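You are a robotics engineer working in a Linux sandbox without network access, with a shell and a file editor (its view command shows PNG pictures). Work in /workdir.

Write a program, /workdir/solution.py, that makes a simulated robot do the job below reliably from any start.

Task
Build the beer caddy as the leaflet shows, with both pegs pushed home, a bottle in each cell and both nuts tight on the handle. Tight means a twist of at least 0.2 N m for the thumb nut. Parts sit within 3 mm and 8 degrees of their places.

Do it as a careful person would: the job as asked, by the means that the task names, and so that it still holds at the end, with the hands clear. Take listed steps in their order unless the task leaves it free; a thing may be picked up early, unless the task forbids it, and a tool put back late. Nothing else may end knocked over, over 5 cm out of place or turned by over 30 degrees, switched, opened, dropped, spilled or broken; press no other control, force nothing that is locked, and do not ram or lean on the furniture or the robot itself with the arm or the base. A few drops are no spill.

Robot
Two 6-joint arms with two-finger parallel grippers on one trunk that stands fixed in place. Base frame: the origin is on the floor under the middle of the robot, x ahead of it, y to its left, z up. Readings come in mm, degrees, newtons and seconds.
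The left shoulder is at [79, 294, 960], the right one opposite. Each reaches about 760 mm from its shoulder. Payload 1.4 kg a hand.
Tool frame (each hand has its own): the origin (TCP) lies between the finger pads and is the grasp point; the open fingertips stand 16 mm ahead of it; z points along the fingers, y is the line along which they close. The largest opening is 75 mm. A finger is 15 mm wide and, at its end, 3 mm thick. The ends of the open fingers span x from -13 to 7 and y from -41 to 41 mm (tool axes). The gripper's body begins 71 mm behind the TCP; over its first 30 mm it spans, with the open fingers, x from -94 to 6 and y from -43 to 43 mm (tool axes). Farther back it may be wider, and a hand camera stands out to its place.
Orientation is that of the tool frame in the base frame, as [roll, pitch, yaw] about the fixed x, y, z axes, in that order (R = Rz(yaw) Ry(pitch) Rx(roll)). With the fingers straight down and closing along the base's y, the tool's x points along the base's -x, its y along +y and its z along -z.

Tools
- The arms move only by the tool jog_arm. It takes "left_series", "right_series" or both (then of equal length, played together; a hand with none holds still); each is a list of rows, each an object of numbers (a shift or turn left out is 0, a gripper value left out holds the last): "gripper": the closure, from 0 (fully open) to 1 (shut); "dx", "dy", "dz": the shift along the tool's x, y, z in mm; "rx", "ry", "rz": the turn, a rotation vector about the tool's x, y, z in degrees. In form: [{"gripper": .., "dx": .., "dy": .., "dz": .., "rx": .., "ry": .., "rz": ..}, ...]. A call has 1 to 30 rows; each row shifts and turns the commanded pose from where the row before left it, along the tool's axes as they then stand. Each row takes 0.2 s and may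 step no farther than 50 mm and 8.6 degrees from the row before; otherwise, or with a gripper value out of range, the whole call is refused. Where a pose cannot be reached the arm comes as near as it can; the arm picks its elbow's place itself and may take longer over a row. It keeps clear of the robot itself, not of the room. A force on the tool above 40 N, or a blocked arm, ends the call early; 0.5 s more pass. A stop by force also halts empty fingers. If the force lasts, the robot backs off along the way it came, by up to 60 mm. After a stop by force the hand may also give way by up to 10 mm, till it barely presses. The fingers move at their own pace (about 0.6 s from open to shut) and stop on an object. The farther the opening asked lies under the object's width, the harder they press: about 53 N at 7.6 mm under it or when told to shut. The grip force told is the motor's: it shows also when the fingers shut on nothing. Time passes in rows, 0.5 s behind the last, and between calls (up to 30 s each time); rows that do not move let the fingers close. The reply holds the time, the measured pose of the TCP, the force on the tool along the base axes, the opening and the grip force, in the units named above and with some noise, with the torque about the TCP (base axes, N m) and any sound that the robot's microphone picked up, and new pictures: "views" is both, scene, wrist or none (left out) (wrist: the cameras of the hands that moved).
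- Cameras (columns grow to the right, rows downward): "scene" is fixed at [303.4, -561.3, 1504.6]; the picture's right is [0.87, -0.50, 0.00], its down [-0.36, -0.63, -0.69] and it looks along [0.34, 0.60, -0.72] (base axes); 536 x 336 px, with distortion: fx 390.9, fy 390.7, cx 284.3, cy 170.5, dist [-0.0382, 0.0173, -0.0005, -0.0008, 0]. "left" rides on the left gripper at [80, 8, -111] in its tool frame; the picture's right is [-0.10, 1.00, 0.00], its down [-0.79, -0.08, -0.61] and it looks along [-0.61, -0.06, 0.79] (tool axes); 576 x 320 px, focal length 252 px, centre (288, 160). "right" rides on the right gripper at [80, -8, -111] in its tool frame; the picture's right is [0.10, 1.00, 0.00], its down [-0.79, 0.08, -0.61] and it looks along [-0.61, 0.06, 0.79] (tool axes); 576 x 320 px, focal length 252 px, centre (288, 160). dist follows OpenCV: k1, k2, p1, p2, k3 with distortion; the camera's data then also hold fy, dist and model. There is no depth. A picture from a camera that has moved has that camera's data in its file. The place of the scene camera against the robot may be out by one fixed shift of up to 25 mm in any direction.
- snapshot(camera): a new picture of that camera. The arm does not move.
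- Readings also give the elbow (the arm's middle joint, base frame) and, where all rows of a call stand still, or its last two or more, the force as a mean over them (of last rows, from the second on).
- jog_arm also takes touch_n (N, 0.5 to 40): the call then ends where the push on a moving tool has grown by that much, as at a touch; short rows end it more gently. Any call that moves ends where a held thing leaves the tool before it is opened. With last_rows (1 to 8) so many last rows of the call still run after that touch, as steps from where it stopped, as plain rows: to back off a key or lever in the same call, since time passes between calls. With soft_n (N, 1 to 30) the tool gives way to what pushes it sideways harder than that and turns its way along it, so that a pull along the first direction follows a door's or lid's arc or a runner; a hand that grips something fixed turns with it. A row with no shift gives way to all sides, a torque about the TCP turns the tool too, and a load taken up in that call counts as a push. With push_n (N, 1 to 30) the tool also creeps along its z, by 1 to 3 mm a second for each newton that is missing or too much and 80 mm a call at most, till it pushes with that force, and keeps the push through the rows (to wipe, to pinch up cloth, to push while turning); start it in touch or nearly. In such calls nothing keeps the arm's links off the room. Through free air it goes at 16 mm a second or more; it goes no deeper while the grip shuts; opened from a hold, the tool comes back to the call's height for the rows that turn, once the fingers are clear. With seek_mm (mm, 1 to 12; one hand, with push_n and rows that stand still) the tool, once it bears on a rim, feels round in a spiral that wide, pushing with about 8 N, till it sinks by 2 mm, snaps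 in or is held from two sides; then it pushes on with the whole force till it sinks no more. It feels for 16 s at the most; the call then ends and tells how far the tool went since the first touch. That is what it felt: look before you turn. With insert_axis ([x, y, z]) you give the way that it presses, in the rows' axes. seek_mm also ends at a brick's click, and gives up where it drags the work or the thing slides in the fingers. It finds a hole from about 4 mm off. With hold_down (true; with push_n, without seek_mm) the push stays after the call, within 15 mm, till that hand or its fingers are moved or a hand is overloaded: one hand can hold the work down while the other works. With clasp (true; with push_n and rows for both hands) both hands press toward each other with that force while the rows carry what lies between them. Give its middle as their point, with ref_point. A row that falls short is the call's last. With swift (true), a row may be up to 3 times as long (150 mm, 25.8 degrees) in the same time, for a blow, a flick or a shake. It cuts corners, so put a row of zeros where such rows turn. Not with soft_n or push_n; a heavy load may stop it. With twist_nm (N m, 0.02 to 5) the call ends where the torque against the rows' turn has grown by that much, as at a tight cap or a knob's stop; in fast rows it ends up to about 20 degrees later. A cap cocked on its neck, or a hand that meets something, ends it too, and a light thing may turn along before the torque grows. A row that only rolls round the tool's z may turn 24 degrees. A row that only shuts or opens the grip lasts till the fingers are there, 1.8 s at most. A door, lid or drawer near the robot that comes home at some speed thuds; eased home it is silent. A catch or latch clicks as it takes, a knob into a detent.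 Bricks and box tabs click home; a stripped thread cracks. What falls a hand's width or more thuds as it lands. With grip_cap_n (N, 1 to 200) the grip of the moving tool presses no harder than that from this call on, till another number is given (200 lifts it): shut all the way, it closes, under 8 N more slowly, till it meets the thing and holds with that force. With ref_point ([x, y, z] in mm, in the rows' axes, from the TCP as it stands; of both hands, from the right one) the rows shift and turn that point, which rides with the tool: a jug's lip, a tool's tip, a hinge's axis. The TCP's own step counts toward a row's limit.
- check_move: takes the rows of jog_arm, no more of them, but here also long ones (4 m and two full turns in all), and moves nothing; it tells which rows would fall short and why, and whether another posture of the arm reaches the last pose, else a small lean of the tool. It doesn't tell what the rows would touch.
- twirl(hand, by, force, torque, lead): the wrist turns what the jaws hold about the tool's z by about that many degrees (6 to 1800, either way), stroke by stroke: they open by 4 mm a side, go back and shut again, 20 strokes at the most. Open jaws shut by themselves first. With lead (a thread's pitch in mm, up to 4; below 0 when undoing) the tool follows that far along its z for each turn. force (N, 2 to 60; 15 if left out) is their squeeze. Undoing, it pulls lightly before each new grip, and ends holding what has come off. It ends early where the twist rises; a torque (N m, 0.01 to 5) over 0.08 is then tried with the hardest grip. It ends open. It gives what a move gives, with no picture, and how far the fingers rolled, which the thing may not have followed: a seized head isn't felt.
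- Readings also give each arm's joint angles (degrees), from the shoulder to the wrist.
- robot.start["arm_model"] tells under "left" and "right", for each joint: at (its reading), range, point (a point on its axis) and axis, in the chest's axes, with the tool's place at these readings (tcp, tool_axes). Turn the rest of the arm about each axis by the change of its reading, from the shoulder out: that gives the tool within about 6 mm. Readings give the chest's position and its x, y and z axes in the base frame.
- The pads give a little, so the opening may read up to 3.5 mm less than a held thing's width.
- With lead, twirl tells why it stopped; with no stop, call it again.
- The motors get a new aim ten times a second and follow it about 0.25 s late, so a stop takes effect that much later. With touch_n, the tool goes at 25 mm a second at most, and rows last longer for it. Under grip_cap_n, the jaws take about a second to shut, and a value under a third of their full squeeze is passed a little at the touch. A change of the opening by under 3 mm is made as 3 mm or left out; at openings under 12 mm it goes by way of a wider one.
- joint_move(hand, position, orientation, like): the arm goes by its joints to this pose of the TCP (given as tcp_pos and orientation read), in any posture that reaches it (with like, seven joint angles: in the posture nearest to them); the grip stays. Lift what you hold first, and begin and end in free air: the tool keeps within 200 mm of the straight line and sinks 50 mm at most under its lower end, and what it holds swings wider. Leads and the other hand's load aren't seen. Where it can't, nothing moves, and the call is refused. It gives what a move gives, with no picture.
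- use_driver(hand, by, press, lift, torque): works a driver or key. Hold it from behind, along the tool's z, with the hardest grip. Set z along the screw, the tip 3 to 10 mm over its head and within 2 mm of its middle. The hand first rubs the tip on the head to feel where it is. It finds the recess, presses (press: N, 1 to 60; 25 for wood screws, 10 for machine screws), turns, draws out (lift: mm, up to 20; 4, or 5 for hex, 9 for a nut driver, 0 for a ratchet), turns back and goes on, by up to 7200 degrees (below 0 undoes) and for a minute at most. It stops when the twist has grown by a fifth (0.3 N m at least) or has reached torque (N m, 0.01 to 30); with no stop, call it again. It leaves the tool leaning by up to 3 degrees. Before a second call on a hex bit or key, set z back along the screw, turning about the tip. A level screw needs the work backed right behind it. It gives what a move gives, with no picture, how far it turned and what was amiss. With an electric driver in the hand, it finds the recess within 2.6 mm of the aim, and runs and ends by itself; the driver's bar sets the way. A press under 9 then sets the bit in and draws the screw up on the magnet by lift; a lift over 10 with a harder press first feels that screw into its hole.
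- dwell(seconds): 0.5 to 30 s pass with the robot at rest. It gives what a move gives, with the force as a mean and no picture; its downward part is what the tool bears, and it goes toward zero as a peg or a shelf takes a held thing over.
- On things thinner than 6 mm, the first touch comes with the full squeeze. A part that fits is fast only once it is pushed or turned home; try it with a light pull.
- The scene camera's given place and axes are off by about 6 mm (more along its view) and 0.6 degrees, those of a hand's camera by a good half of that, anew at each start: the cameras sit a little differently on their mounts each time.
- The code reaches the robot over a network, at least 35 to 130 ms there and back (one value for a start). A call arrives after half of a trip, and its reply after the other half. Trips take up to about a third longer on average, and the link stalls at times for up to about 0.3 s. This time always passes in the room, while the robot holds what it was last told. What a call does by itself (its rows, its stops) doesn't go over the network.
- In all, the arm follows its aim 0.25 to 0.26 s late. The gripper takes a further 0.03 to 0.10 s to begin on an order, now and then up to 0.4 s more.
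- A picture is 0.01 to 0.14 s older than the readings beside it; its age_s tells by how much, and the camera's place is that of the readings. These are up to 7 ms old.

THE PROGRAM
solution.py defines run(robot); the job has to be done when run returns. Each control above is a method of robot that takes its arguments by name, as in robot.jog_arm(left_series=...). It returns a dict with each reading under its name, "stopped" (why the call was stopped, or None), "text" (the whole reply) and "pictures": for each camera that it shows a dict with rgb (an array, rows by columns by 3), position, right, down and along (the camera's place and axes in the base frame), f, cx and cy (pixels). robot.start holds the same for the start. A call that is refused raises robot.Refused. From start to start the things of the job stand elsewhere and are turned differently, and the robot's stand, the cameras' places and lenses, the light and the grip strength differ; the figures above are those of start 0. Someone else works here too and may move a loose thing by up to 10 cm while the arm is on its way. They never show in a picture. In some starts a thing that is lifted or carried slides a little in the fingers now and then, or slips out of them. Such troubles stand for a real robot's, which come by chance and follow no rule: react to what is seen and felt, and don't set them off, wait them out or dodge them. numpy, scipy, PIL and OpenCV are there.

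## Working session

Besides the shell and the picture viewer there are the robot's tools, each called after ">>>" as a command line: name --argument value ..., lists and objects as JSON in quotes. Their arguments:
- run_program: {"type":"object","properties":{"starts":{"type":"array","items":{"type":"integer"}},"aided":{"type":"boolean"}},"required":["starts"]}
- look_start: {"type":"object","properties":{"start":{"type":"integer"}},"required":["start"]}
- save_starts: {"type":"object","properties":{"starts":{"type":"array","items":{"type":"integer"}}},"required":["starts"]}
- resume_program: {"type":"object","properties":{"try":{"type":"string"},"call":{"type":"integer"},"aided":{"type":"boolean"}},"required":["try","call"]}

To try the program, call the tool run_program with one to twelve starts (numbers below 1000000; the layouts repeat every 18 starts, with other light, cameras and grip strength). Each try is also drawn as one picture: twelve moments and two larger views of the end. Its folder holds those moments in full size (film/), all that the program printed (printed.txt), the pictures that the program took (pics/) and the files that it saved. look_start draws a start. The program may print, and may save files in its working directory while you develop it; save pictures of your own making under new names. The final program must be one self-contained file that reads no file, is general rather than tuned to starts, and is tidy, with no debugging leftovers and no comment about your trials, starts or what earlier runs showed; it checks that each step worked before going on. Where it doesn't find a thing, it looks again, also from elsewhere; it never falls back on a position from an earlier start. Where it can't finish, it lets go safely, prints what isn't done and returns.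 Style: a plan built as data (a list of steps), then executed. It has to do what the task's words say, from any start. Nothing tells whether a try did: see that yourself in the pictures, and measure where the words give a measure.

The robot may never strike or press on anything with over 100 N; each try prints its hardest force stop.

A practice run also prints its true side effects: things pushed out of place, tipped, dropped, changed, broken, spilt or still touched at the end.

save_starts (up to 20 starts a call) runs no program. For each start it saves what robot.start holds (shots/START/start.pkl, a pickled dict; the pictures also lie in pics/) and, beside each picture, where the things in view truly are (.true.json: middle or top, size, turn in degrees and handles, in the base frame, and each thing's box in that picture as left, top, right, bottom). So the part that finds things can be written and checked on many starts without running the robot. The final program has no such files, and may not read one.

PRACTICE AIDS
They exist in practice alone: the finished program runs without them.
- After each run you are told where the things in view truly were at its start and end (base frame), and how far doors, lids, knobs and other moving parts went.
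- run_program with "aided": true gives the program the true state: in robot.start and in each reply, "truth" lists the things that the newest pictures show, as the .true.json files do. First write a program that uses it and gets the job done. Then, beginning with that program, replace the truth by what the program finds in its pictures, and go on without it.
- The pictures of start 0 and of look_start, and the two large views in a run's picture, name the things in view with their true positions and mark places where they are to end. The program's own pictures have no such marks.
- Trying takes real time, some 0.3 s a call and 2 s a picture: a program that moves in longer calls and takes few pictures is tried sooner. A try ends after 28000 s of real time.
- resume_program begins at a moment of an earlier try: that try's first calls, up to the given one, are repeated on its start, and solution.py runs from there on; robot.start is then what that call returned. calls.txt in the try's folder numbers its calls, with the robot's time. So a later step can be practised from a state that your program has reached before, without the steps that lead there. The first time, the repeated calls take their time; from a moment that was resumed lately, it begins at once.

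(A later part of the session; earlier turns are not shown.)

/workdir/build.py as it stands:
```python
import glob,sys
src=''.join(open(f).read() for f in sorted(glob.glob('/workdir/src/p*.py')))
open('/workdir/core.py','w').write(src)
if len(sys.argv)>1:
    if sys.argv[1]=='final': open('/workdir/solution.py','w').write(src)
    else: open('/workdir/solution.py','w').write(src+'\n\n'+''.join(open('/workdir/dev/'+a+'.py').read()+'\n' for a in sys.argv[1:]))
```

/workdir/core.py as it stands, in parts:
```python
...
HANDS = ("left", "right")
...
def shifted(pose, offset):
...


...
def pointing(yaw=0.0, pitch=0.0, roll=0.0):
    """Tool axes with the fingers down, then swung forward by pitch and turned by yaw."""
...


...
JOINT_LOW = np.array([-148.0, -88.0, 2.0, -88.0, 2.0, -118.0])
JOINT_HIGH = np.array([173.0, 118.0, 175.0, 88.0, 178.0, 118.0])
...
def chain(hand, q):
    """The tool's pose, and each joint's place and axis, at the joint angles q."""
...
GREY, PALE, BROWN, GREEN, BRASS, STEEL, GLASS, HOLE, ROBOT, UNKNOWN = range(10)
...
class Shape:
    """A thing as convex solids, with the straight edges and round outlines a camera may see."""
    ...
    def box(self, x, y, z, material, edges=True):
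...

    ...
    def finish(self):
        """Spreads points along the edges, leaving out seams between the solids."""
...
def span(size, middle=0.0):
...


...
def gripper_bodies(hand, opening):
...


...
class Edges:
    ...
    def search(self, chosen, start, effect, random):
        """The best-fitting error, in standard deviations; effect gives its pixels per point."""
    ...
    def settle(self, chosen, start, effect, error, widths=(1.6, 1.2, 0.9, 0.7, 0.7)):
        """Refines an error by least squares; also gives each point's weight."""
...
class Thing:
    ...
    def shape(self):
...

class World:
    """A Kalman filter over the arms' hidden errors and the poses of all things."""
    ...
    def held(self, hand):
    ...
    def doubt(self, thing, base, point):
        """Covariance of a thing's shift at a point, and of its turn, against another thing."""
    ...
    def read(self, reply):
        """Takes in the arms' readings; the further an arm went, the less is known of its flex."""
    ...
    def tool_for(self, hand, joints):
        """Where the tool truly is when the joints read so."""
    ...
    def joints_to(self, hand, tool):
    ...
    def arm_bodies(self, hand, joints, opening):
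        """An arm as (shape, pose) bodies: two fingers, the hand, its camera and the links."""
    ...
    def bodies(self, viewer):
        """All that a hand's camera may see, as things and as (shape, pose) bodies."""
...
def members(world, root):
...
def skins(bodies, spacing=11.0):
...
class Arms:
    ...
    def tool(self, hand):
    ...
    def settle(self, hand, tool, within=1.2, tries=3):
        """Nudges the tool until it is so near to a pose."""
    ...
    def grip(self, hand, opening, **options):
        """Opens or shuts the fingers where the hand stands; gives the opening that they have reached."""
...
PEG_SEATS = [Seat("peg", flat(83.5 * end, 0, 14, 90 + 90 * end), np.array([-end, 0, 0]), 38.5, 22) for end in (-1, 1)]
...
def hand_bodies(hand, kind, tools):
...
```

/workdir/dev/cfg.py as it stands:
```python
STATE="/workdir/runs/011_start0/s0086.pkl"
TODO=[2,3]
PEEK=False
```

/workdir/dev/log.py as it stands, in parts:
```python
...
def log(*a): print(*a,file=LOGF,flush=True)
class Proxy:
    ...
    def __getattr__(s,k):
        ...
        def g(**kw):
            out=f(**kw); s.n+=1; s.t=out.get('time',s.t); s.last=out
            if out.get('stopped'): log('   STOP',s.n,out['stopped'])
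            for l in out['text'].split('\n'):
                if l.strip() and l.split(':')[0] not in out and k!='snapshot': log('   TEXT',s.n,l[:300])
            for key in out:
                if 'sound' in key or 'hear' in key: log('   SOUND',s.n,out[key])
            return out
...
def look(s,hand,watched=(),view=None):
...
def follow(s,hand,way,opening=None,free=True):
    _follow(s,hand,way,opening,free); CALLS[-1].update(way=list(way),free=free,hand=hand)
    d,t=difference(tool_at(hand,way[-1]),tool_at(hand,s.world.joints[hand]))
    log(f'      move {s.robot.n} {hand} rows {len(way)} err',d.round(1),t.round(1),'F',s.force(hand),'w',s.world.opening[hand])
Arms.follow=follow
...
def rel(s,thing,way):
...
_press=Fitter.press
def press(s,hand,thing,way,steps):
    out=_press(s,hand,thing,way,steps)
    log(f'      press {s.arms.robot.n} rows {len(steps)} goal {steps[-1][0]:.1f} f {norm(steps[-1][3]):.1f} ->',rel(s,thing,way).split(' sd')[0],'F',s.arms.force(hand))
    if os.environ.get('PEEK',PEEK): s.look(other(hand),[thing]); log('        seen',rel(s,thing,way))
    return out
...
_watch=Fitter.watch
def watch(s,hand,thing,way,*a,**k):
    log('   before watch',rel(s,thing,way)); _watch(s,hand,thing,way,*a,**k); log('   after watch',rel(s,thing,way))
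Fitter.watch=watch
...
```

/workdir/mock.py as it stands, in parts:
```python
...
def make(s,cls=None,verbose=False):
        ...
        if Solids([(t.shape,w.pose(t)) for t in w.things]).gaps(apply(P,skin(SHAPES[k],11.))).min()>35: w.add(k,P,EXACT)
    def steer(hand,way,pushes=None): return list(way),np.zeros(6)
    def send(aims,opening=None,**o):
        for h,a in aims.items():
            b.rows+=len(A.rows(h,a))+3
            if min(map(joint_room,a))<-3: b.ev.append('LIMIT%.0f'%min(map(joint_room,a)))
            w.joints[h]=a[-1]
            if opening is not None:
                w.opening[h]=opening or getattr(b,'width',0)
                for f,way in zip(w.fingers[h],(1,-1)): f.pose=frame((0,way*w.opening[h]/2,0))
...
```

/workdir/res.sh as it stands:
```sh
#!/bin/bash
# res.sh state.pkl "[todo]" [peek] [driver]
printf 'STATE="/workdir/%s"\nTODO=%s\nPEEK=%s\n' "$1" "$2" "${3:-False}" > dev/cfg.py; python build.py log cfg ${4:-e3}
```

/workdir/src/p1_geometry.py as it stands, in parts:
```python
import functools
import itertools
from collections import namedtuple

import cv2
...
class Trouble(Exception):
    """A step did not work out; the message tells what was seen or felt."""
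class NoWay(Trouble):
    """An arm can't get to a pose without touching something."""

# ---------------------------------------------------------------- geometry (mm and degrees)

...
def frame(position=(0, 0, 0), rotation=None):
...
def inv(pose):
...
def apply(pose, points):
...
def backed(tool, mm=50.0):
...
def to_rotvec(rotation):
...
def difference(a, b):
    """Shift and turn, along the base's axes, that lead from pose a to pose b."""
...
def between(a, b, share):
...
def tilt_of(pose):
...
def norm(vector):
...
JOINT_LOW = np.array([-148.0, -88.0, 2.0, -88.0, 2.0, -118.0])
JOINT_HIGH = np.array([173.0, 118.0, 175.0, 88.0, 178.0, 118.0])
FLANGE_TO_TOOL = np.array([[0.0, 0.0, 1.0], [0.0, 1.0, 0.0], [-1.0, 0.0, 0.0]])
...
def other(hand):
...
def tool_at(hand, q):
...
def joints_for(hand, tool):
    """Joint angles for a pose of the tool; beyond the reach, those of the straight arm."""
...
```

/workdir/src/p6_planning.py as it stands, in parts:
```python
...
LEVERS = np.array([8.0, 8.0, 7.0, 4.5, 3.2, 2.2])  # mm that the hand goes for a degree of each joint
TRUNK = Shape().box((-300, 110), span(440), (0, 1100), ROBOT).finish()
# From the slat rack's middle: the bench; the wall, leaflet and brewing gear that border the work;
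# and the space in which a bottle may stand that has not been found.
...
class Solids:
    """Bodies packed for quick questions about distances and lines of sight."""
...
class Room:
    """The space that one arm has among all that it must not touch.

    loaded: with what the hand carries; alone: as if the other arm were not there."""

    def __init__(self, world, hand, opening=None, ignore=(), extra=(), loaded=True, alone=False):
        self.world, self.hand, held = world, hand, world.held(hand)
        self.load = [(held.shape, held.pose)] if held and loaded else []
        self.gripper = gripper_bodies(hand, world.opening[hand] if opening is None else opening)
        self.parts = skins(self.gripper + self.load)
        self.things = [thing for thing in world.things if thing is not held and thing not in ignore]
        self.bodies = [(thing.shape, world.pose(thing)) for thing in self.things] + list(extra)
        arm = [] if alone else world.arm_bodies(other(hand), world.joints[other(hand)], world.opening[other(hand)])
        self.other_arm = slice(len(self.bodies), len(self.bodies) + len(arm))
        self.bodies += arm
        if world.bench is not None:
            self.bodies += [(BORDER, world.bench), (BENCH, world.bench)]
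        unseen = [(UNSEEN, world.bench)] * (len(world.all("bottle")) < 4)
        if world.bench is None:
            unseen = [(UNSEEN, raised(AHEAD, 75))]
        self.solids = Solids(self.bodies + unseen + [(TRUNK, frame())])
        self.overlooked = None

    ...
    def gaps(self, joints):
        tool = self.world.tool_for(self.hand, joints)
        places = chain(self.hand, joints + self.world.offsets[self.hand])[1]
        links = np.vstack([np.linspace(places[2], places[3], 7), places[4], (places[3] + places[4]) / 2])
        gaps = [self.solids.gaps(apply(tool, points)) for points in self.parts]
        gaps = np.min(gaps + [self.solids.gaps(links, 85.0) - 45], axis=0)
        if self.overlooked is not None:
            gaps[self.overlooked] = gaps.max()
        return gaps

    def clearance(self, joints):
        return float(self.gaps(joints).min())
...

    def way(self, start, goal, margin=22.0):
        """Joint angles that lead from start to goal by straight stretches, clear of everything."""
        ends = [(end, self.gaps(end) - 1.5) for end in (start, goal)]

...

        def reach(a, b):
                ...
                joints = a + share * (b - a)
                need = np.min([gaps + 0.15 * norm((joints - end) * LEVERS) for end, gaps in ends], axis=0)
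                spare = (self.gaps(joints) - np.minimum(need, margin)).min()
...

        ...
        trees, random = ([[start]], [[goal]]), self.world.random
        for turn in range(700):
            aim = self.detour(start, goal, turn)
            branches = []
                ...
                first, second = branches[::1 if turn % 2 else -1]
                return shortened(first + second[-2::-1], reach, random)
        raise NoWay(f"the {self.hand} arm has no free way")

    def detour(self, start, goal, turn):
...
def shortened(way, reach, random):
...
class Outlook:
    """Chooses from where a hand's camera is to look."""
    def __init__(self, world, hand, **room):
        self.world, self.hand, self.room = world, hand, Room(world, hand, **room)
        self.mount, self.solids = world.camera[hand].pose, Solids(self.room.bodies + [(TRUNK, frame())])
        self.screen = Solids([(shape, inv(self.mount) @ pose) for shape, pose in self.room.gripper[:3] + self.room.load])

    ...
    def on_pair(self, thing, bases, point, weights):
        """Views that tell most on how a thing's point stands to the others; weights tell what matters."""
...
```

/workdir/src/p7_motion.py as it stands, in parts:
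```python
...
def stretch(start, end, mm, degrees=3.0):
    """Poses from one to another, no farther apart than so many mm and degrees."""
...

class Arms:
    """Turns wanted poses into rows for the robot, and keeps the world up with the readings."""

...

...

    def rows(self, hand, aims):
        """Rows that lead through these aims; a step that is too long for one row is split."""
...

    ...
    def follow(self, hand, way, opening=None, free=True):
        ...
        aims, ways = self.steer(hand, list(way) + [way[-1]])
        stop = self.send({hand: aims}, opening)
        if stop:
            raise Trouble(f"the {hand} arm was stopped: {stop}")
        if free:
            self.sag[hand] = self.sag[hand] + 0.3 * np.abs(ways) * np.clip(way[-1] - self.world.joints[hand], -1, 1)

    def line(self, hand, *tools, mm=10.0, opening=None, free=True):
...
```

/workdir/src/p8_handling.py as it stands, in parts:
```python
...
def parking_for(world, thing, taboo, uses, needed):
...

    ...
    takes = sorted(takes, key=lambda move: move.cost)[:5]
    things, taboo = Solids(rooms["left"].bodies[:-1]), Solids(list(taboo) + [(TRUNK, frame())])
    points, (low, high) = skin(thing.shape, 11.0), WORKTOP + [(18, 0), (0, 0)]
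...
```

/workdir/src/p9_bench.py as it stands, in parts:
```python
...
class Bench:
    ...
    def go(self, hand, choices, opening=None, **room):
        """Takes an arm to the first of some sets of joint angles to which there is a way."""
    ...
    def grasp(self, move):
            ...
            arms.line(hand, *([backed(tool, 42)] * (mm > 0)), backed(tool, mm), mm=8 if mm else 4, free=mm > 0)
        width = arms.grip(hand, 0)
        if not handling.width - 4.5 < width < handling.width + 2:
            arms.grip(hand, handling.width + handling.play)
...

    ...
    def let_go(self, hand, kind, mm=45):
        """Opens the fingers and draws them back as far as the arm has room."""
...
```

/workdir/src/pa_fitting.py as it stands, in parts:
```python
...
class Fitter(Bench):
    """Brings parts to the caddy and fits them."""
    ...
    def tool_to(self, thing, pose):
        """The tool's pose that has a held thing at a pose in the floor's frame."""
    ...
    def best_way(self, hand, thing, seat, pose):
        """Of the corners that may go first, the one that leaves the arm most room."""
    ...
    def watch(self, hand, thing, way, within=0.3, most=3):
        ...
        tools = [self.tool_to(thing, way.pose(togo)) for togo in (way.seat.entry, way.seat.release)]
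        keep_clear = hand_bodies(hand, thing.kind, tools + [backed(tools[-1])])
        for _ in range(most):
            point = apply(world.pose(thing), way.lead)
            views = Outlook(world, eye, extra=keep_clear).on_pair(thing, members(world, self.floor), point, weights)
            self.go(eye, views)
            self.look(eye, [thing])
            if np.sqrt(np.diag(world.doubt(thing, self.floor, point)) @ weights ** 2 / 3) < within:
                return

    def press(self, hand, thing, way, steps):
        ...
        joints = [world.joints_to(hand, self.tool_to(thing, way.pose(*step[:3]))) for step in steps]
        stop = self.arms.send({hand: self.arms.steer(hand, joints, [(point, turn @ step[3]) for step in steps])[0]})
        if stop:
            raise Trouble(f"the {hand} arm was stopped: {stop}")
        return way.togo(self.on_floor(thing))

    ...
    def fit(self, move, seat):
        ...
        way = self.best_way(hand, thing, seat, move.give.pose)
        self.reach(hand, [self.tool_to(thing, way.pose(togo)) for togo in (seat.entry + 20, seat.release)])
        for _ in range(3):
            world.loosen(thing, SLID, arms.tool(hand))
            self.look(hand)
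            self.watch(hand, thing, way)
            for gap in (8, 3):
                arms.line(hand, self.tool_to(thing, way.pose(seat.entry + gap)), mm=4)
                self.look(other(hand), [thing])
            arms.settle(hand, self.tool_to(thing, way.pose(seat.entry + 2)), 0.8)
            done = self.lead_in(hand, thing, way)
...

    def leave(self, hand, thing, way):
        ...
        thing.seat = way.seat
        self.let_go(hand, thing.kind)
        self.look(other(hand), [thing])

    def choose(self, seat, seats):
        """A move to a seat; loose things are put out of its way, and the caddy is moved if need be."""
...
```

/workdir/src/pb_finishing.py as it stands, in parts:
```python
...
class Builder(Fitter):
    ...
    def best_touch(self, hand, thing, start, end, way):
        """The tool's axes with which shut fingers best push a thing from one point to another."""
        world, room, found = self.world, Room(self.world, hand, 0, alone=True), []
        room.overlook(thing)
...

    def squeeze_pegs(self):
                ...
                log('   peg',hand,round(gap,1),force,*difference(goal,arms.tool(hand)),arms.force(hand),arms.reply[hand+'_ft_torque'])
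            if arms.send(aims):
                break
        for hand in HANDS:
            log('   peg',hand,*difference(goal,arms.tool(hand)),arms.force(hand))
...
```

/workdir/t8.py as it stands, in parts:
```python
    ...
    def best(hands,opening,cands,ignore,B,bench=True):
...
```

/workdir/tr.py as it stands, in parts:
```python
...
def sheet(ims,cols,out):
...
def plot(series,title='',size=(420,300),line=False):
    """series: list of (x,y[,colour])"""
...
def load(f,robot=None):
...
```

```bash
cd /workdir && python - <<'E'
p='src/p1_geometry.py'; s=open(p).read()
s=s.replace("import itertools\n","import itertools\nimport re\n")
open(p,'w').write(s)
p='src/p7_motion.py'; s=open(p).read()
a=s.index("    def rows(self"); b=s.index("    def steer(")
s=s[:a]+'''    def commands(self, hand, aims):
        """The commanded poses from now on through these aims; a step too long for one row is split."""
        poses = [tool_at(hand, self.aim[hand])]
        for joints in aims:
            poses += stretch(poses[-1], tool_at(hand, joints), 49.5, 8.5)
        return poses

    def send(self, aims, opening=None, **options):
        """Plays each hand's list of aims, and keeps track of where the commands have got to."""
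        series = {hand: self.commands(hand, joints) for hand, joints in aims.items()}
        count = max(map(len, series.values()))
        extra = {} if opening is None else {"gripper": float(np.clip(1 - opening / 75, 0, 1))}
        for first in range(0, count - 1, 30):
            part = {hand: (poses + poses[-1:] * count)[first:min(first + 31, count)] for hand, poses in series.items()}
            self.reply = self.robot.jog_arm(
                **{hand + "_series": [row(*step) | extra for step in zip(poses, poses[1:])] for hand, poses in part.items()},
                **options)
            self.world.read(self.reply)
            short = re.search(r"\\(row (\\d+): ([^;]*); short by ([\\d.]+) mm", self.reply["text"])
            for hand, poses in part.items():
                pose = poses[-1]
                if short:
                    before, after = poses[int(short[1]) - 1:][:2]
                    pose = between(after, before, min(float(short[3]) / max(norm(difference(before, after)[0]), 0.1), 1))
                self.aim[hand] = self.world.joints[hand] if self.reply["stopped"] else joints_for(hand, pose)
            if self.reply["stopped"]:
                raise Stopped(f"an arm was stopped: {self.reply['stopped']}")
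            if short:
                raise NoWay(short[2])

'''+s[b:]
s=s.replace('''class Arms:''','''def row(before, after):
    step = inv(before) @ after
    return dict(zip(("dx", "dy", "dz", "rx", "ry", "rz"), map(float, (*step[:3, 3], *to_rotvec(step[:3, :3])))))


class Arms:''')
s=s.replace('''        stop = self.send({hand: aims}, opening)
        if stop:
            raise Trouble(f"the {hand} arm was stopped: {stop}")
        if free:
            self.sag[hand] = self.sag[hand] + 0.3 * np.abs(ways) * np.clip(way[-1] - self.world.joints[hand], -1, 1)
''','''        self.send({hand: aims}, opening)
        if free and way[-1][2] > 42:
            self.sag[hand] = self.sag[hand] + 0.3 * np.abs(ways) * np.clip(way[-1] - self.world.joints[hand], -0.6, 0.6)
''')
open(p,'w').write(s)
p='src/p1_geometry.py'; s=open(p).read()
s=s.replace('''# ---------------------------------------------------------------- geometry''','''class Stopped(Trouble):
    """The robot ended a move by itself."""


# ---------------------------------------------------------------- geometry''')
open(p,'w').write(s)
p='src/p6_planning.py'; s=open(p).read()
s=s.replace('''    loaded: with what the hand carries; alone: as if the other arm were not there."""

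    def __init__(self, world, hand, opening=None, ignore=(), extra=(), loaded=True, alone=False):''','''    loaded: with what the hand carries; others: the joint angles to reckon with for the other arm."""

    def __init__(self, world, hand, opening=None, ignore=(), extra=(), loaded=True, others=None):''')
s=s.replace('''        arm = [] if alone else world.arm_bodies(other(hand), world.joints[other(hand)], world.opening[other(hand)])
''','''        arm = [body for joints in ([world.joints[other(hand)]] if others is None else others)
               for body in world.arm_bodies(other(hand), joints, world.opening[other(hand)])]
''')
s=s.replace('''        gaps = [self.solids.gaps(apply(tool, points)) for points in self.parts]
        gaps = np.min(gaps + [self.solids.gaps(links, 85.0) - 45], axis=0)
''','''        most = 40.0 + ARMS_APART * (self.other_arm.stop > self.other_arm.start)
        gaps = [self.solids.gaps(apply(tool, points), most) for points in self.parts]
        gaps = np.min(gaps + [self.solids.gaps(links, most + 45) - 45], axis=0)
        gaps[self.other_arm] -= ARMS_APART
''')
s=s.replace('''TRUNK = Shape''','''ARMS_APART = 26.0  # the robot keeps this much more between its arms
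TRUNK = Shape''')
s=s.replace('''        self.mount, self.solids = world.camera[hand].pose, Solids(self.room.bodies + [(TRUNK, frame())])
''','''        self.mount, self.solids = world.camera[hand].pose, Solids(Room(world, hand).bodies + [(TRUNK, frame())])
''')
open(p,'w').write(s)
import glob
for p in glob.glob('src/p*.py'):
    s=open(p).read(); s=s.replace('alone=True','others=()'); open(p,'w').write(s)
p='src/pa_fitting.py'; s=open(p).read()
s=s.replace('''        keep_clear = hand_bodies(hand, thing.kind, tools + [backed(tools[-1])])
''','''        others = [world.joints[hand]] + [world.joints_to(hand, tool) for tool in tools + [backed(tools[-1])]]
''').replace("Outlook(world, eye, extra=keep_clear)","Outlook(world, eye, others=others)")
s=s.replace('''        stop = self.arms.send({hand: self.arms.steer(hand, joints, [(point, turn @ step[3]) for step in steps])[0]})
        if stop:
            raise Trouble(f"the {hand} arm was stopped: {stop}")
''','''        self.arms.send({hand: self.arms.steer(hand, joints, [(point, turn @ step[3]) for step in steps])[0]})
''')
open(p,'w').write(s)
p='src/pb_finishing.py'; s=open(p).read()
s=s.replace('''            if arms.send(aims):
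                break
''','''            arms.send(aims)
''')
open(p,'w').write(s)
p='dev/log.py'; s=open(p).read()
s=s.replace("if 'sound' in key or 'hear' in key: log('   SOUND',s.n,out[key])","if not re.match(r'(left|right)_|chest|time|text|stopped|pictures|(left|right) joints allow',key): log('   NOTE',s.n,key,out[key])")
open(p,'w').write(s)
p='mock.py'; s=open(p).read()
s=s.replace("b.rows+=len(A.rows(h,a))+3","b.rows+=len(A.commands(h,a))+2; A.aim[h]=a[-1]")
open(p,'w').write(s)
E
python build.py; cat > g4.py <<'E'
from tr import *
import traceback
_way=Room.way
def way(s,a,g,margin=22.):
    try: return _way(s,a,g,margin)
    except NoWay:
        names=[t.kind for t in s.things]+['x%d'%i for i in range(40)]
        for q in(a,g):
            gp=s.gaps(q); T=s.world.tool_for(s.hand,q); print(q,T[:3,3],[(names[i],round(float(gp[i]),1)) for i in np.argsort(gp)[:4]], tilt_of(T@s.load[0][1]) if s.load else 0)
        raise
Room.way=way
if __name__=='__main__':
    b,n=load('runs/012_start0/s0146.pkl'); w=b.world; th=w.held('left'); way=b.best_way('left',th,PEG_SEATS[1],PEG_SEATS[1].pose)
    q=w.joints_to('left',b.tool_to(th,way.pose(58.5))); print(Room(w,'left').way(w.joints['left'],q))
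E
OMP_NUM_THREADS=1 python g4.py 2>&1 | tail -12
```

```text
[ 13.31  58.84  59.07  47.23 114.45  45.36] [592.27 206.09 800.47] [('end board', 16.9), ('end board', 39.3), ('x5', 40.0), ('x4', 40.0)] 0.6307047833981022
[ 20.27  10.58 151.1    1.74 113.88  41.39] [312.35 242.86 772.67] [('x9', 11.1), ('x8', 14.3), ('floor', 20.0), ('slat', 23.6)] 0.07376546282894421
Traceback (most recent call last):
  File "/workdir/g4.py", line 14, in <module>
    q=w.joints_to('left',b.tool_to(th,way.pose(58.5))); print(Room(w,'left').way(w.joints['left'],q))
                                                              ~~~~~~~~~~~~~~~~~~^^^^^^^^^^^^^^^^^^^^
  File "/workdir/g4.py", line 5, in way
    try: return _way(s,a,g,margin)
                ~~~~^^^^^^^^^^^^^^
  File "/workdir/core.py", line 1232, in way
    raise NoWay(f"the {self.hand} arm has no free way")
core.NoWay: the left arm has no free way
```

```bash
cd /workdir && cat > g5.py <<'E'
from tr import *
import re
D=pickle.load(open('runs/015_start0/guard.pkl','rb')); w=World()
def gap(h,T):
    q=joints_for(h,T); w.joints={h:q}; S=Solids([(TRUNK,frame())]); pl=chain(h,q)[1]
    links=np.vstack([np.linspace(pl[2],pl[3],7),pl[4],(pl[3]+pl[4])/2])
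    return [round(float(S.gaps(p,200.)[0])) for p in skins(w.arm_bodies(h,q,75)[:4])]+[round(float(S.gaps(links,245.)[0]-45))],q.round()
ok=[]
for S,t in D:
    for line in t.split('\n'):
        m=re.search(r'(\w+) hand would.*?\(row (\d+): ([^;]*);',line)
        if m and 'body' in m[3]: print(m[1],m[2],S[m[1]][int(m[2])-1][:3,3].round(),*gap(m[1],S[m[1]][int(m[2])-1]))
    if 'every' in t:
        for h in HANDS: ok.append((min(gap(h,S[h][-1])[0]),gap(h,S[h][-1])[0]))
print(sorted(ok)[:8])
E
python g5.py
```

```text
left 1 [240. 280. 903.] [94, 89, 64, 10, -31] [-19. -59. 163.  34.  68.  22.]
left 1 [218. 190. 912.] [90, 40, 14, 21, -8] [ 34. -41. 150.  38.  91.   5.]
right 1 [292. -85. 833.] [103, 123, 2, 20, -42] [ 67.  13. 156. -37. 145.  18.]
right 1 [ 301. -135.  817.] [122, 153, 66, 28, -10] [ 29.  -0. 168. -38.  85.  20.]
left 1 [278. 290. 799.] [127, 136, 100, 51, 33] [  1.  -8. 159.   3.  90.   8.]
right 1 [ 289. -171.  807.] [150, 96, 39, 22, -23] [ 45.  -1. 158.  -2. 129.  76.]
left 1 [304. 109. 852.] [126, 126, 18, 29, -37] [ 60.   4. 162. -37. 143.  34.]
left 1 [296. 282. 754.] [151, 139, 101, 80, 44] [ -6.  12. 162. -22.  74.  -6.]
left 1 [262. 146. 732.] [137, 124, 121, 24, 36] [ 23.  24. 151. -16.  73.  21.]
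[(-44, [42, 85, -38, -28, -44]), (-41, [49, 77, -38, -41, -37]), (-30, [100, 64, -11, -18, -30]), (-24, [128, 113, 18, 19, -24]), (-21, [120, 64, 13, 0, -21]), (-20, [155, 80, 30, 52, -20]), (-16, [200, 180, 88, 118, -16]), (-15, [196, 127, 66, 94, -15])]
```

```bash
cd /workdir && python - <<'E'
p='src/p6_planning.py'; s=open(p).read()
s=s.replace("TRUNK = Shape().box((-300, 110)","TRUNK = Shape().box((-300, 85)")
s=s.replace('''    def way(self, start, goal, margin=22.0):
        """Joint angles that lead from start to goal by straight stretches, clear of everything."""
''','''    def way(self, start, goal):
        """Joint angles that lead from start to goal by straight stretches, as clear of everything as can be."""
        way = self.search(start, goal, 22.0) or self.search(start, goal, 10.0)
        if not way:
            raise NoWay(f"the {self.hand} arm has no free way")
        return way

    def search(self, start, goal, margin):
''')
s=s.replace("gaps + 0.15 * norm((joints - end) * LEVERS)","gaps + margin / 150 * norm((joints - end) * LEVERS)")
s=s.replace("for turn in range(700):\n            aim = self.detour","for turn in range(400):\n            aim = self.detour")
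s=s.replace('''                return shortened(first + second[-2::-1], reach, random)
        raise NoWay(f"the {self.hand} arm has no free way")
''','''                return shortened(first + second[-2::-1], reach, random)
        return None
''')
open(p,'w').write(s)
p='src/p1_geometry.py'; s=open(p).read()
s=s.replace("JOINT_HIGH = np.array([173.0, 118.0, 175.0,","JOINT_HIGH = np.array([173.0, 118.0, 161.0,")
open(p,'w').write(s)
p='src/p9_bench.py'; s=open(p).read()
s=s.replace('''        width = arms.grip(hand, 0)
''','''        arms.settle(hand, tool, 2.0, 2)
        width = arms.grip(hand, 0)
''')
open(p,'w').write(s)
p='src/pa_fitting.py'; s=open(p).read()
a=s.index("    def watch("); b=s.index("    def press(")
s=s[:a]+'''    def watch(self, hand, thing, way):
        """Looks until it is known closely how a held thing stands to the caddy; gives the hand that sees it best."""
        world, eye, weights = self.world, hand, np.array([1, 1, 0.6, 0.3, 0.3, 0.8]) * (thing.kind != "peg" or [1, 1, 1, 0, 0, 0])
        tools = [self.tool_to(thing, way.pose(togo)) for togo in (way.seat.entry, way.seat.release)]
        others = [world.joints[hand]] + [world.joints_to(hand, tool) for tool in tools + [backed(tools[-1])]]
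        self.look(hand, [thing])
        for _ in range(3):
            point = apply(world.pose(thing), way.lead)
            if np.sqrt(np.diag(world.doubt(thing, self.floor, point)) @ weights ** 2 / 3) < 0.3:
                break
            eye = other(hand)
            self.go(eye, Outlook(world, eye, others=others).on_pair(thing, members(world, self.floor), point, weights))
            self.look(eye, [thing])
        return eye

'''+s[b:]
s=s.replace('''            self.look(hand)
            self.watch(hand, thing, way)
''','''            eye = self.watch(hand, thing, way)
''').replace('''                self.look(other(hand), [thing])
            arms.settle''','''                self.look(eye, [thing])
            arms.settle''')
s=s.replace('''        self.let_go(hand, thing.kind)
        self.look(other(hand), [thing])
''','''        self.let_go(hand, thing.kind)
        for eye in HANDS:
            self.look(eye, [thing])
''')
s=s.replace("for togo in (seat.entry + 20, seat.release)])","for togo in (seat.entry + 20, seat.entry, seat.release)] + [backed(self.tool_to(thing, way.pose(seat.release)))])")
open(p,'w').write(s)
p='dev/log.py'; s=open(p).read()
s=s.replace("_watch(s,hand,thing,way,*a,**k); log('   after watch',rel(s,thing,way))","e=_watch(s,hand,thing,way,*a,**k); log('   after watch',rel(s,thing,way)); return e")
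s=s.replace("""    log(f'      move {s.robot.n}""","""    if norm(d)>3.5 or norm(t)>1: log(f'      move {s.robot.n}""")
s=s.replace("def leave_","def leave_")
s+='''_leave=Fitter.leave
def leave(s,hand,thing,way):
    _leave(s,hand,thing,way); log('   left at',rel(s,thing,way))
Fitter.leave=leave
'''
open(p,'w').write(s)
E
./res.sh runs/011_start0/s0086.pkl "[2,3,'squeeze_pegs']"; OMP_NUM_THREADS=1 python g4.py 2>&1 | tail -3
```

```text
    try: return _way(s,a,g,margin)
                ~~~~^^^^^^^^^^^^^^
TypeError: Room.way() takes 3 positional arguments but 4 were given
```

>>> resume_program --try "011_start0" --call 86

```text
start 0: the program ran to its end; ended at 220 s after 23 calls; force stops 0; side effects: none; picture: runs/016_start0/film.png
truly, at the start (base frame, mm): caddy floor middle [545.0, 105.0, 752.0], turned -95.0 degrees; end board middle [595.0, 372.0, 862.0], turned -90.0 degrees; locking peg middle [488.0, -77.0, 749.0], turned -64.0 degrees; side slat middle [360.0, 320.0, 780.0], turned -90.0 degrees; end board middle [595.0, 308.0, 862.0], turned 90.0 degrees; locking peg middle [337.0, -39.0, 749.0], turned -96.0 degrees; side slat middle [412.0, 320.0, 780.0], turned -90.0 degrees; notched divider middle [415.0, -205.0, 780.0], turned 0.0 degrees; forked divider middle [464.0, 320.0, 776.0], turned -90.0 degrees; handle bar middle [408.0, 45.0, 748.0], turned -93.0 degrees; stubby bottle middle [608.0, -130.0, 824.0], turned -159.0 degrees; stubby bottle middle [684.0, 173.0, 824.0], turned 79.0 degrees; stubby bottle middle [772.0, -205.0, 824.0], turned -4.0 degrees; stubby bottle middle [610.0, -219.0, 824.0], turned -113.0 degrees; thumb nut middle [649.0, -59.0, 747.0], turned 141.0 degrees; thumb nut middle [367.0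, -151.0, 747.0], turned -162.0 degrees
truly, at the end (base frame, mm): caddy floor middle [385.0, 115.0, 752.0], turned -60.0 degrees; end board middle [352.0, 172.0, 863.0], turned -60.0 degrees; locking peg middle [594.0, 208.0, 749.0], turned -50.0 degrees; side slat middle [360.0, 320.0, 780.0], turned -90.0 degrees; end board middle [418.0, 58.0, 862.0], turned 120.0 degrees; locking peg middle [337.0, -39.0, 749.0], turned -96.0 degrees; side slat middle [412.0, 320.0, 780.0], turned -90.0 degrees; notched divider middle [415.0, -205.0, 780.0], turned 0.0 degrees; forked divider middle [464.0, 320.0, 776.0], turned -90.0 degrees; handle bar middle [470.0, 464.0, 748.0], turned 13.0 degrees; stubby bottle middle [608.0, -130.0, 824.0], turned -159.0 degrees; stubby bottle middle [684.0, 173.0, 824.0], turned 79.0 degrees; stubby bottle middle [772.0, -205.0, 824.0], turned -4.0 degrees; stubby bottle middle [610.0, -219.0, 824.0], turned -113.0 degrees; thumb nut middle [649.0, -59.0, 747.0], turned 141.0 degrees; thumb nut middle [367.0, -151.0, 747.0], turned -162.0 degrees
FAILED the arm would meet the robot's body
real 51 cpu 3 sim 220
```

```bash
cd /workdir && cat > lg.sh <<'E'
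#!/bin/bash
# lg.sh run [from-pattern]
sed -n "/${2:-.}/,/== state .* end/p" runs/$1/log.txt | grep -vE "^\s+(\^|~|File|self\.|return|raise|corners|\(b\.add|r=\(s\.arms)|^$|Traceback|During handling" | sed -E 's/np\.float64//g; s/array//g; s/ \| missing$//; s/ +/ /g' | cut -c1-${W:-170}
E
chmod +x lg.sh; ./lg.sh 016_start0 | tail -8; python - <<'E'
from tr import *
C=pickle.load(open('runs/016_start0/calls.pkl','rb'))
b,n=load(sorted(glob.glob('runs/016_start0/s0*.pkl'))[-1]); print(b.world.joints['right'],b.arms.tool('right'),b.arms.aim['right'])
E
```

```text
handle [490.5 456. 740. ] 12.3 0.0
peg [351.5 -46.5 749. ] 84.6 0.0
peg [612.1 198.7 749. ] -51.2 0.0
nut [ 381.2 -159.4 740. ] 3.9 0.0
divider stand [ 428.6 -213.4 740. ] -0.4 0.0
notched divider [ 428.5 -213.7 744.1] -0.6 0.0
nut [665.1 -69.7 740. ] 0.6 0.0
bottle [701.7 162.7 739.9] 0.8 0.0
[ 49.46  15.57 128.35  16.6  118.08  44.62] [[ -0.81   0.06   0.58 322.73]
 [  0.01   1.    -0.08 -82.99]
 [ -0.58  -0.06  -0.81 823.58]
 [  0.     0.     0.     1.  ]] [ 49.79  15.67 129.19  15.81 118.79  44.94]
```

```bash
cd /workdir && cat > dev/e5.py <<'E'
import re,pickle
def run(robot):
    w=World(); w.read(robot.start); rnd=np.random.default_rng(0); out=[]
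    def rows(h,poses):
        p=tool_at(h,w.joints[h]); return [row(a,b) for a,b in zip([p]+poses,poses)]
    park=[frame((330,-480,1000),pointing(0,20))]*30
    while len(out)<500:
        P=frame(rnd.uniform([170,-100,750],[330,420,1100]),pointing(rnd.uniform(-80,80),rnd.uniform(0,70),rnd.uniform(-25,25)))
        far=shifted(P,[200,0,0]); S=[between(far,P,t) for t in np.linspace(0,1,30)]
        q=[joints_for('left',p) for p in S]
        ok=[min((a-JOINT_LOW).min(),(JOINT_HIGH+[0,0,14,0,0,0]-a).min(),a[2]-26)>2 for a in q]
        n=ok.index(False) if False in ok else 30
        if n<18: continue
        S=S[:n]
        try: t=robot.check_move(left_series=rows('left',S),right_series=rows('right',park[:n]))['text']
        except robot.Refused as e: t='REFUSED '+str(e)
        out.append((S,t))
    pickle.dump(out,open('guard.pkl','wb'))
E
python build.py e5
```

```text
(no output)
```

>>> run_program --starts '[0]'

```text
start 0: the program ran to its end; ended at 63 s after 500 calls; force stops 0; side effects: none; picture: runs/017_start0/film.png
truly, at the start (base frame, mm): caddy floor middle [545.0, 105.0, 752.0], turned -95.0 degrees; end board middle [595.0, 372.0, 862.0], turned -90.0 degrees; locking peg middle [488.0, -77.0, 749.0], turned -64.0 degrees; side slat middle [360.0, 320.0, 780.0], turned -90.0 degrees; end board middle [595.0, 308.0, 862.0], turned 90.0 degrees; locking peg middle [337.0, -39.0, 749.0], turned -96.0 degrees; side slat middle [412.0, 320.0, 780.0], turned -90.0 degrees; notched divider middle [415.0, -205.0, 780.0], turned 0.0 degrees; forked divider middle [464.0, 320.0, 776.0], turned -90.0 degrees; handle bar middle [408.0, 45.0, 748.0], turned -93.0 degrees; stubby bottle middle [608.0, -130.0, 824.0], turned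 -159.0 degrees; stubby bottle middle [684.0, 173.0, 824.0], turned 79.0 degrees; stubby bottle middle [772.0, -205.0, 824.0], turned -4.0 degrees; stubby bottle middle [610.0, -219.0, 824.0], turned -113.0 degrees; thumb nut middle [649.0, -59.0, 747.0], turned 141.0 degrees; thumb nut middle [367.0, -151.0, 747.0], turned -162.0 degrees
truly, at the end (base frame, mm): caddy floor middle [545.0, 105.0, 752.0], turned -95.0 degrees; end board middle [595.0, 372.0, 862.0], turned -90.0 degrees; locking peg middle [488.0, -77.0, 749.0], turned -64.0 degrees; side slat middle [360.0, 320.0, 780.0], turned -90.0 degrees; end board middle [595.0, 308.0, 862.0], turned 90.0 degrees; locking peg middle [337.0, -39.0, 749.0], turned -96.0 degrees; side slat middle [412.0, 320.0, 780.0], turned -90.0 degrees; notched divider middle [415.0, -205.0, 780.0], turned 0.0 degrees; forked divider middle [464.0, 320.0, 776.0], turned -90.0 degrees; handle bar middle [408.0, 45.0, 748.0], turned -93.0 degrees; stubby bottle middle [608.0, -130.0, 824.0], turned -159.0 degrees; stubby bottle middle [684.0, 173.0, 824.0], turned 79.0 degrees; stubby bottle middle [772.0, -205.0, 824.0], turned -4.0 degrees; stubby bottle middle [610.0, -219.0, 824.0], turned -113.0 degrees; thumb nut middle [649.0, -59.0, 747.0], turned 141.0 degrees; thumb nut middle [367.0, -151.0, 747.0], turned -162.0 degrees
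```

```bash
cd /workdir && cat > g6.py <<'E'
from tr import *
import re,collections
D=pickle.load(open('runs/017_start0/guard.pkl','rb')); pos=[];neg=[];why=collections.Counter()
for S,t in D:
    m=re.search(r'left hand would.*?\(row (\d+): ([^;]*);',t); why[(m[2],m[1]=='1') if m else t[:30]]+=1
    k=int(m[1])-1 if m else len(S)
    if k<2: continue
    if m and ('body' in m[2] or 'itself' in m[2]): pos.append(S[k])
    neg+=[S[k-1]]
def pts(T):
    q=joints_for('left',T); pl=chain('left',q)[1]
    return np.array([pl[2],(pl[2]+pl[3])/2,pl[3],pl[4],apply(T,[-44,0,-100]),apply(T,[89,8,-121]),T[:3,3]]),q
if __name__=='__main__':
    print(why); A=np.array([pts(T)[0] for T in pos]); B=np.array([pts(T)[0] for T in neg]); ims=[]
    for i,n in((2,'bend'),(3,'wrist'),(4,'hand'),(5,'cam')):
        for a,b in((1,0),(2,0)): ims.append(plot([(B[:,i,a],B[:,i,b]),(A[:,i,a],A[:,i,b])],n+' x vs '+'xyz'[a],size=(400,260)))
    sheet(ims,4,'v/a.png')
E
python g6.py
```

```text
Counter({'every row is in reach': 392, ("the arm would meet the robot's body", False): 108})
```

View /workdir/v/a.png

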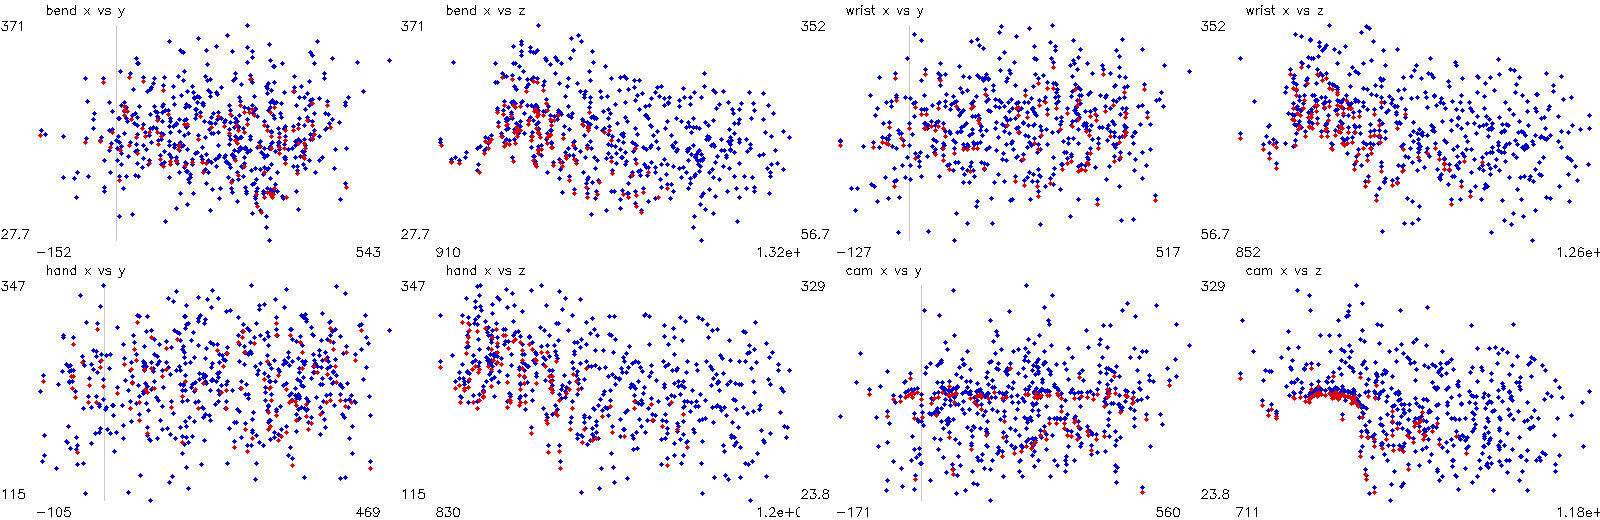

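```bash
cd /workdir && cat > g7.py <<'E'
from g6 import *
from scipy.optimize import differential_evolution
def cloud(T):
    q=joints_for('left',T); pl=chain('left',q)[1]
    links=np.vstack([np.linspace(pl[2],pl[3],7),pl[4],(pl[3]+pl[4])/2])
    g=np.vstack(skins([(s,T@p) for s,p in gripper_bodies('left',75)[2:]],25.))
    return np.vstack([links,g])
A=np.array([cloud(T) for T in pos]); B=np.array([cloud(T) for T in neg]); R=np.r_[np.full(9,45.),np.zeros(A.shape[1]-9)]
def gap(X,p):
    x,y,z=np.moveaxis(X,2,0)
    d1=np.maximum(np.maximum(x-p[0],p[1]-z),z-p[2]); d2=np.maximum(np.maximum(x-p[3],np.abs(y-300)-p[4]),np.maximum(z-p[5],p[1]-z))
    d3=np.maximum(x-p[6],np.abs(y)-p[7])
    return (np.minimum(np.minimum(d1,d2),d3)-R).min(1)
def cost(p): return (np.maximum(gap(A,p),0)**1).sum()*4+np.maximum(-gap(B,p),0).sum()
r=differential_evolution(cost,[(100,200),(600,850),(850,1000),(60,180),(20,120),(950,1150),(0,130),(20,220)],seed=0,maxiter=60,popsize=10,tol=1e-3)
print(r.x.round(),r.fun); print(np.sort(gap(A,r.x)).round()[::-1][:15],np.sort(gap(B,r.x)).round()[:25])
T=frame([322.73,82.99,823.58],np.array([[-.81,-.06,.58],[-.01,1,.08],[-.58,.06,-.81]])); print(gap(cloud(T)[None],r.x),pts(T)[0])
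E
OMP_NUM_THREADS=1 python g7.py
```

```text
[157. 803. 866. 113.  47. 996.  26.  49.] 1495.7429767664432
[49. 21. 17. 16. 16. 16. 16. 15. 14. 10.  9.  8.  7.  6.  3.] [-25. -25. -17. -17. -17. -16. -15. -15. -14. -14. -13. -12. -11. -11. -11. -11. -11. -11. -10. -10.  -9.  -9.  -9.  -9.  -8.]
[7.38] [[ 116.83  235.3  1215.59]
 [ 180.34  163.   1134.07]
 [ 243.84   90.7  1052.55]
 [ 261.92   70.13  983.8 ]
 [ 300.37   75.43  930.1 ]
 [ 179.98   80.42  870.45]
 [ 322.73   82.99  823.58]]
```

```bash
cd /workdir && python - <<'E'
p='src/p6_planning.py'; s=open(p).read()
a=s.index("TRUNK = Shape"); b=s.index("# From the slat rack's middle")
s=s[:a]+'''TRUNK = (Shape().box((-300, 60), span(440), (0, 1100), ROBOT).box((-300, 163), span(1100), (780, 874), ROBOT)
         .box((0, 118), span(104, 300), (874, 1002), ROBOT).box((0, 118), span(104, -300), (874, 1002), ROBOT).finish())
'''+s[b:]
s=s.replace('''        self.solids = Solids(self.bodies + unseen + [(TRUNK, frame())])
''','''        self.solids, self.trunk = Solids(self.bodies + unseen), Solids([(TRUNK, frame())])
''')
s=s.replace('''            gaps[self.overlooked] = gaps.max()
        return gaps
''','''            gaps[self.overlooked] = gaps.max()
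        as_read = apply(tool_at(self.hand, joints), np.vstack(self.parts[2:4]))  # the robot guards its body by the readings
        return np.append(gaps, min(self.trunk.gaps(as_read)[0] + 2, self.trunk.gaps(links, 85.0)[0] - 45))
''')
open(p,'w').write(s)
p='src/p8_handling.py'; s=open(p).read()
s=s.replace('Solids(rooms["left"].bodies[:-1])','Solids(rooms["left"].bodies[:-1])')
open(p,'w').write(s)
p='g4.py'; s=open(p).read()
s=s.replace("def way(s,a,g,margin=22.):","def way(s,a,g):").replace("_way(s,a,g,margin)","_way(s,a,g)")
open(p,'w').write(s)
p='m3.py'; s=open(p).read()
s=s.replace("def way(s,a,g,margin=22.):","def way(s,a,g):").replace("_way(s,a,g,margin)","_way(s,a,g)")
open(p,'w').write(s)
E
./res.sh runs/011_start0/s0086.pkl "[2,3,'squeeze_pegs']"; OMP_NUM_THREADS=1 python g4.py 2>&1 | tail -3 | cut -c1-300
```

```text
[array([ 13.31,  58.84,  59.07,  47.23, 114.45,  45.36]), array([ 13.9 ,  22.07,  79.28,  59.67, 113.23,  50.76]), array([ 10.3 , -33.24, 140.05,  54.65, 109.55,  45.9 ]), array([ 20.27,  10.58, 151.1 ,   1.74, 113.88,  41.39])]
```

>>> resume_program --try "011_start0" --call 86

```text
start 0: the program ran to its end; ended at 341 s after 104 calls; force stops 0; side effects: cd peg1 is still touched; picture: runs/018_start0/film.png
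truly, at the start (base frame, mm): caddy floor middle [545.0, 105.0, 752.0], turned -95.0 degrees; end board middle [595.0, 372.0, 862.0], turned -90.0 degrees; locking peg middle [488.0, -77.0, 749.0], turned -64.0 degrees; side slat middle [360.0, 320.0, 780.0], turned -90.0 degrees; end board middle [595.0, 308.0, 862.0], turned 90.0 degrees; locking peg middle [337.0, -39.0, 749.0], turned -96.0 degrees; side slat middle [412.0, 320.0, 780.0], turned -90.0 degrees; notched divider middle [415.0, -205.0, 780.0], turned 0.0 degrees; forked divider middle [464.0, 320.0, 776.0], turned -90.0 degrees; handle bar middle [408.0, 45.0, 748.0], turned -93.0 degrees; stubby bottle middle [608.0, -130.0, 824.0], turned -159.0 degrees; stubby bottle middle [684.0, 173.0, 824.0], turned 79.0 degrees; stubby bottle middle [772.0, -205.0, 824.0], turned -4.0 degrees; stubby bottle middle [610.0, -219.0, 824.0], turned -113.0 degrees; thumb nut middle [649.0, -59.0, 747.0], turned 141.0 degrees; thumb nut middle [367.0, -151.0, 747.0], turned -162.0 degrees
truly, at the end (base frame, mm): caddy floor middle [386.0, 101.0, 752.0], turned -59.0 degrees; end board middle [352.0, 158.0, 863.0], turned -59.0 degrees; locking peg middle [336.0, 214.0, 749.0], turned -66.0 degrees; side slat middle [360.0, 320.0, 780.0], turned -90.0 degrees; end board middle [420.0, 44.0, 862.0], turned 121.0 degrees; locking peg middle [429.0, 28.0, 754.0], turned 38.0 degrees; side slat middle [412.0, 320.0, 780.0], turned -90.0 degrees; notched divider middle [415.0, -205.0, 780.0], turned 0.0 degrees; forked divider middle [464.0, 320.0, 776.0], turned -90.0 degrees; handle bar middle [470.0, 464.0, 748.0], turned 13.0 degrees; stubby bottle middle [608.0, -130.0, 824.0], turned -159.0 degrees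; stubby bottle middle [684.0, 173.0, 824.0], turned 79.0 degrees; stubby bottle middle [772.0, -205.0, 824.0], turned -4.0 degrees; stubby bottle middle [610.0, -219.0, 824.0], turned -113.0 degrees; thumb nut middle [367.0, -151.0, 747.0], turned -162.0 degrees; red hose middle [490.0, -396.0, 744.0]
FAILED an arm was stopped: stopped in row 3 (right hand): the arm was blocked; the commanded pose is now the measured one
real 180 cpu 13 sim 341
```

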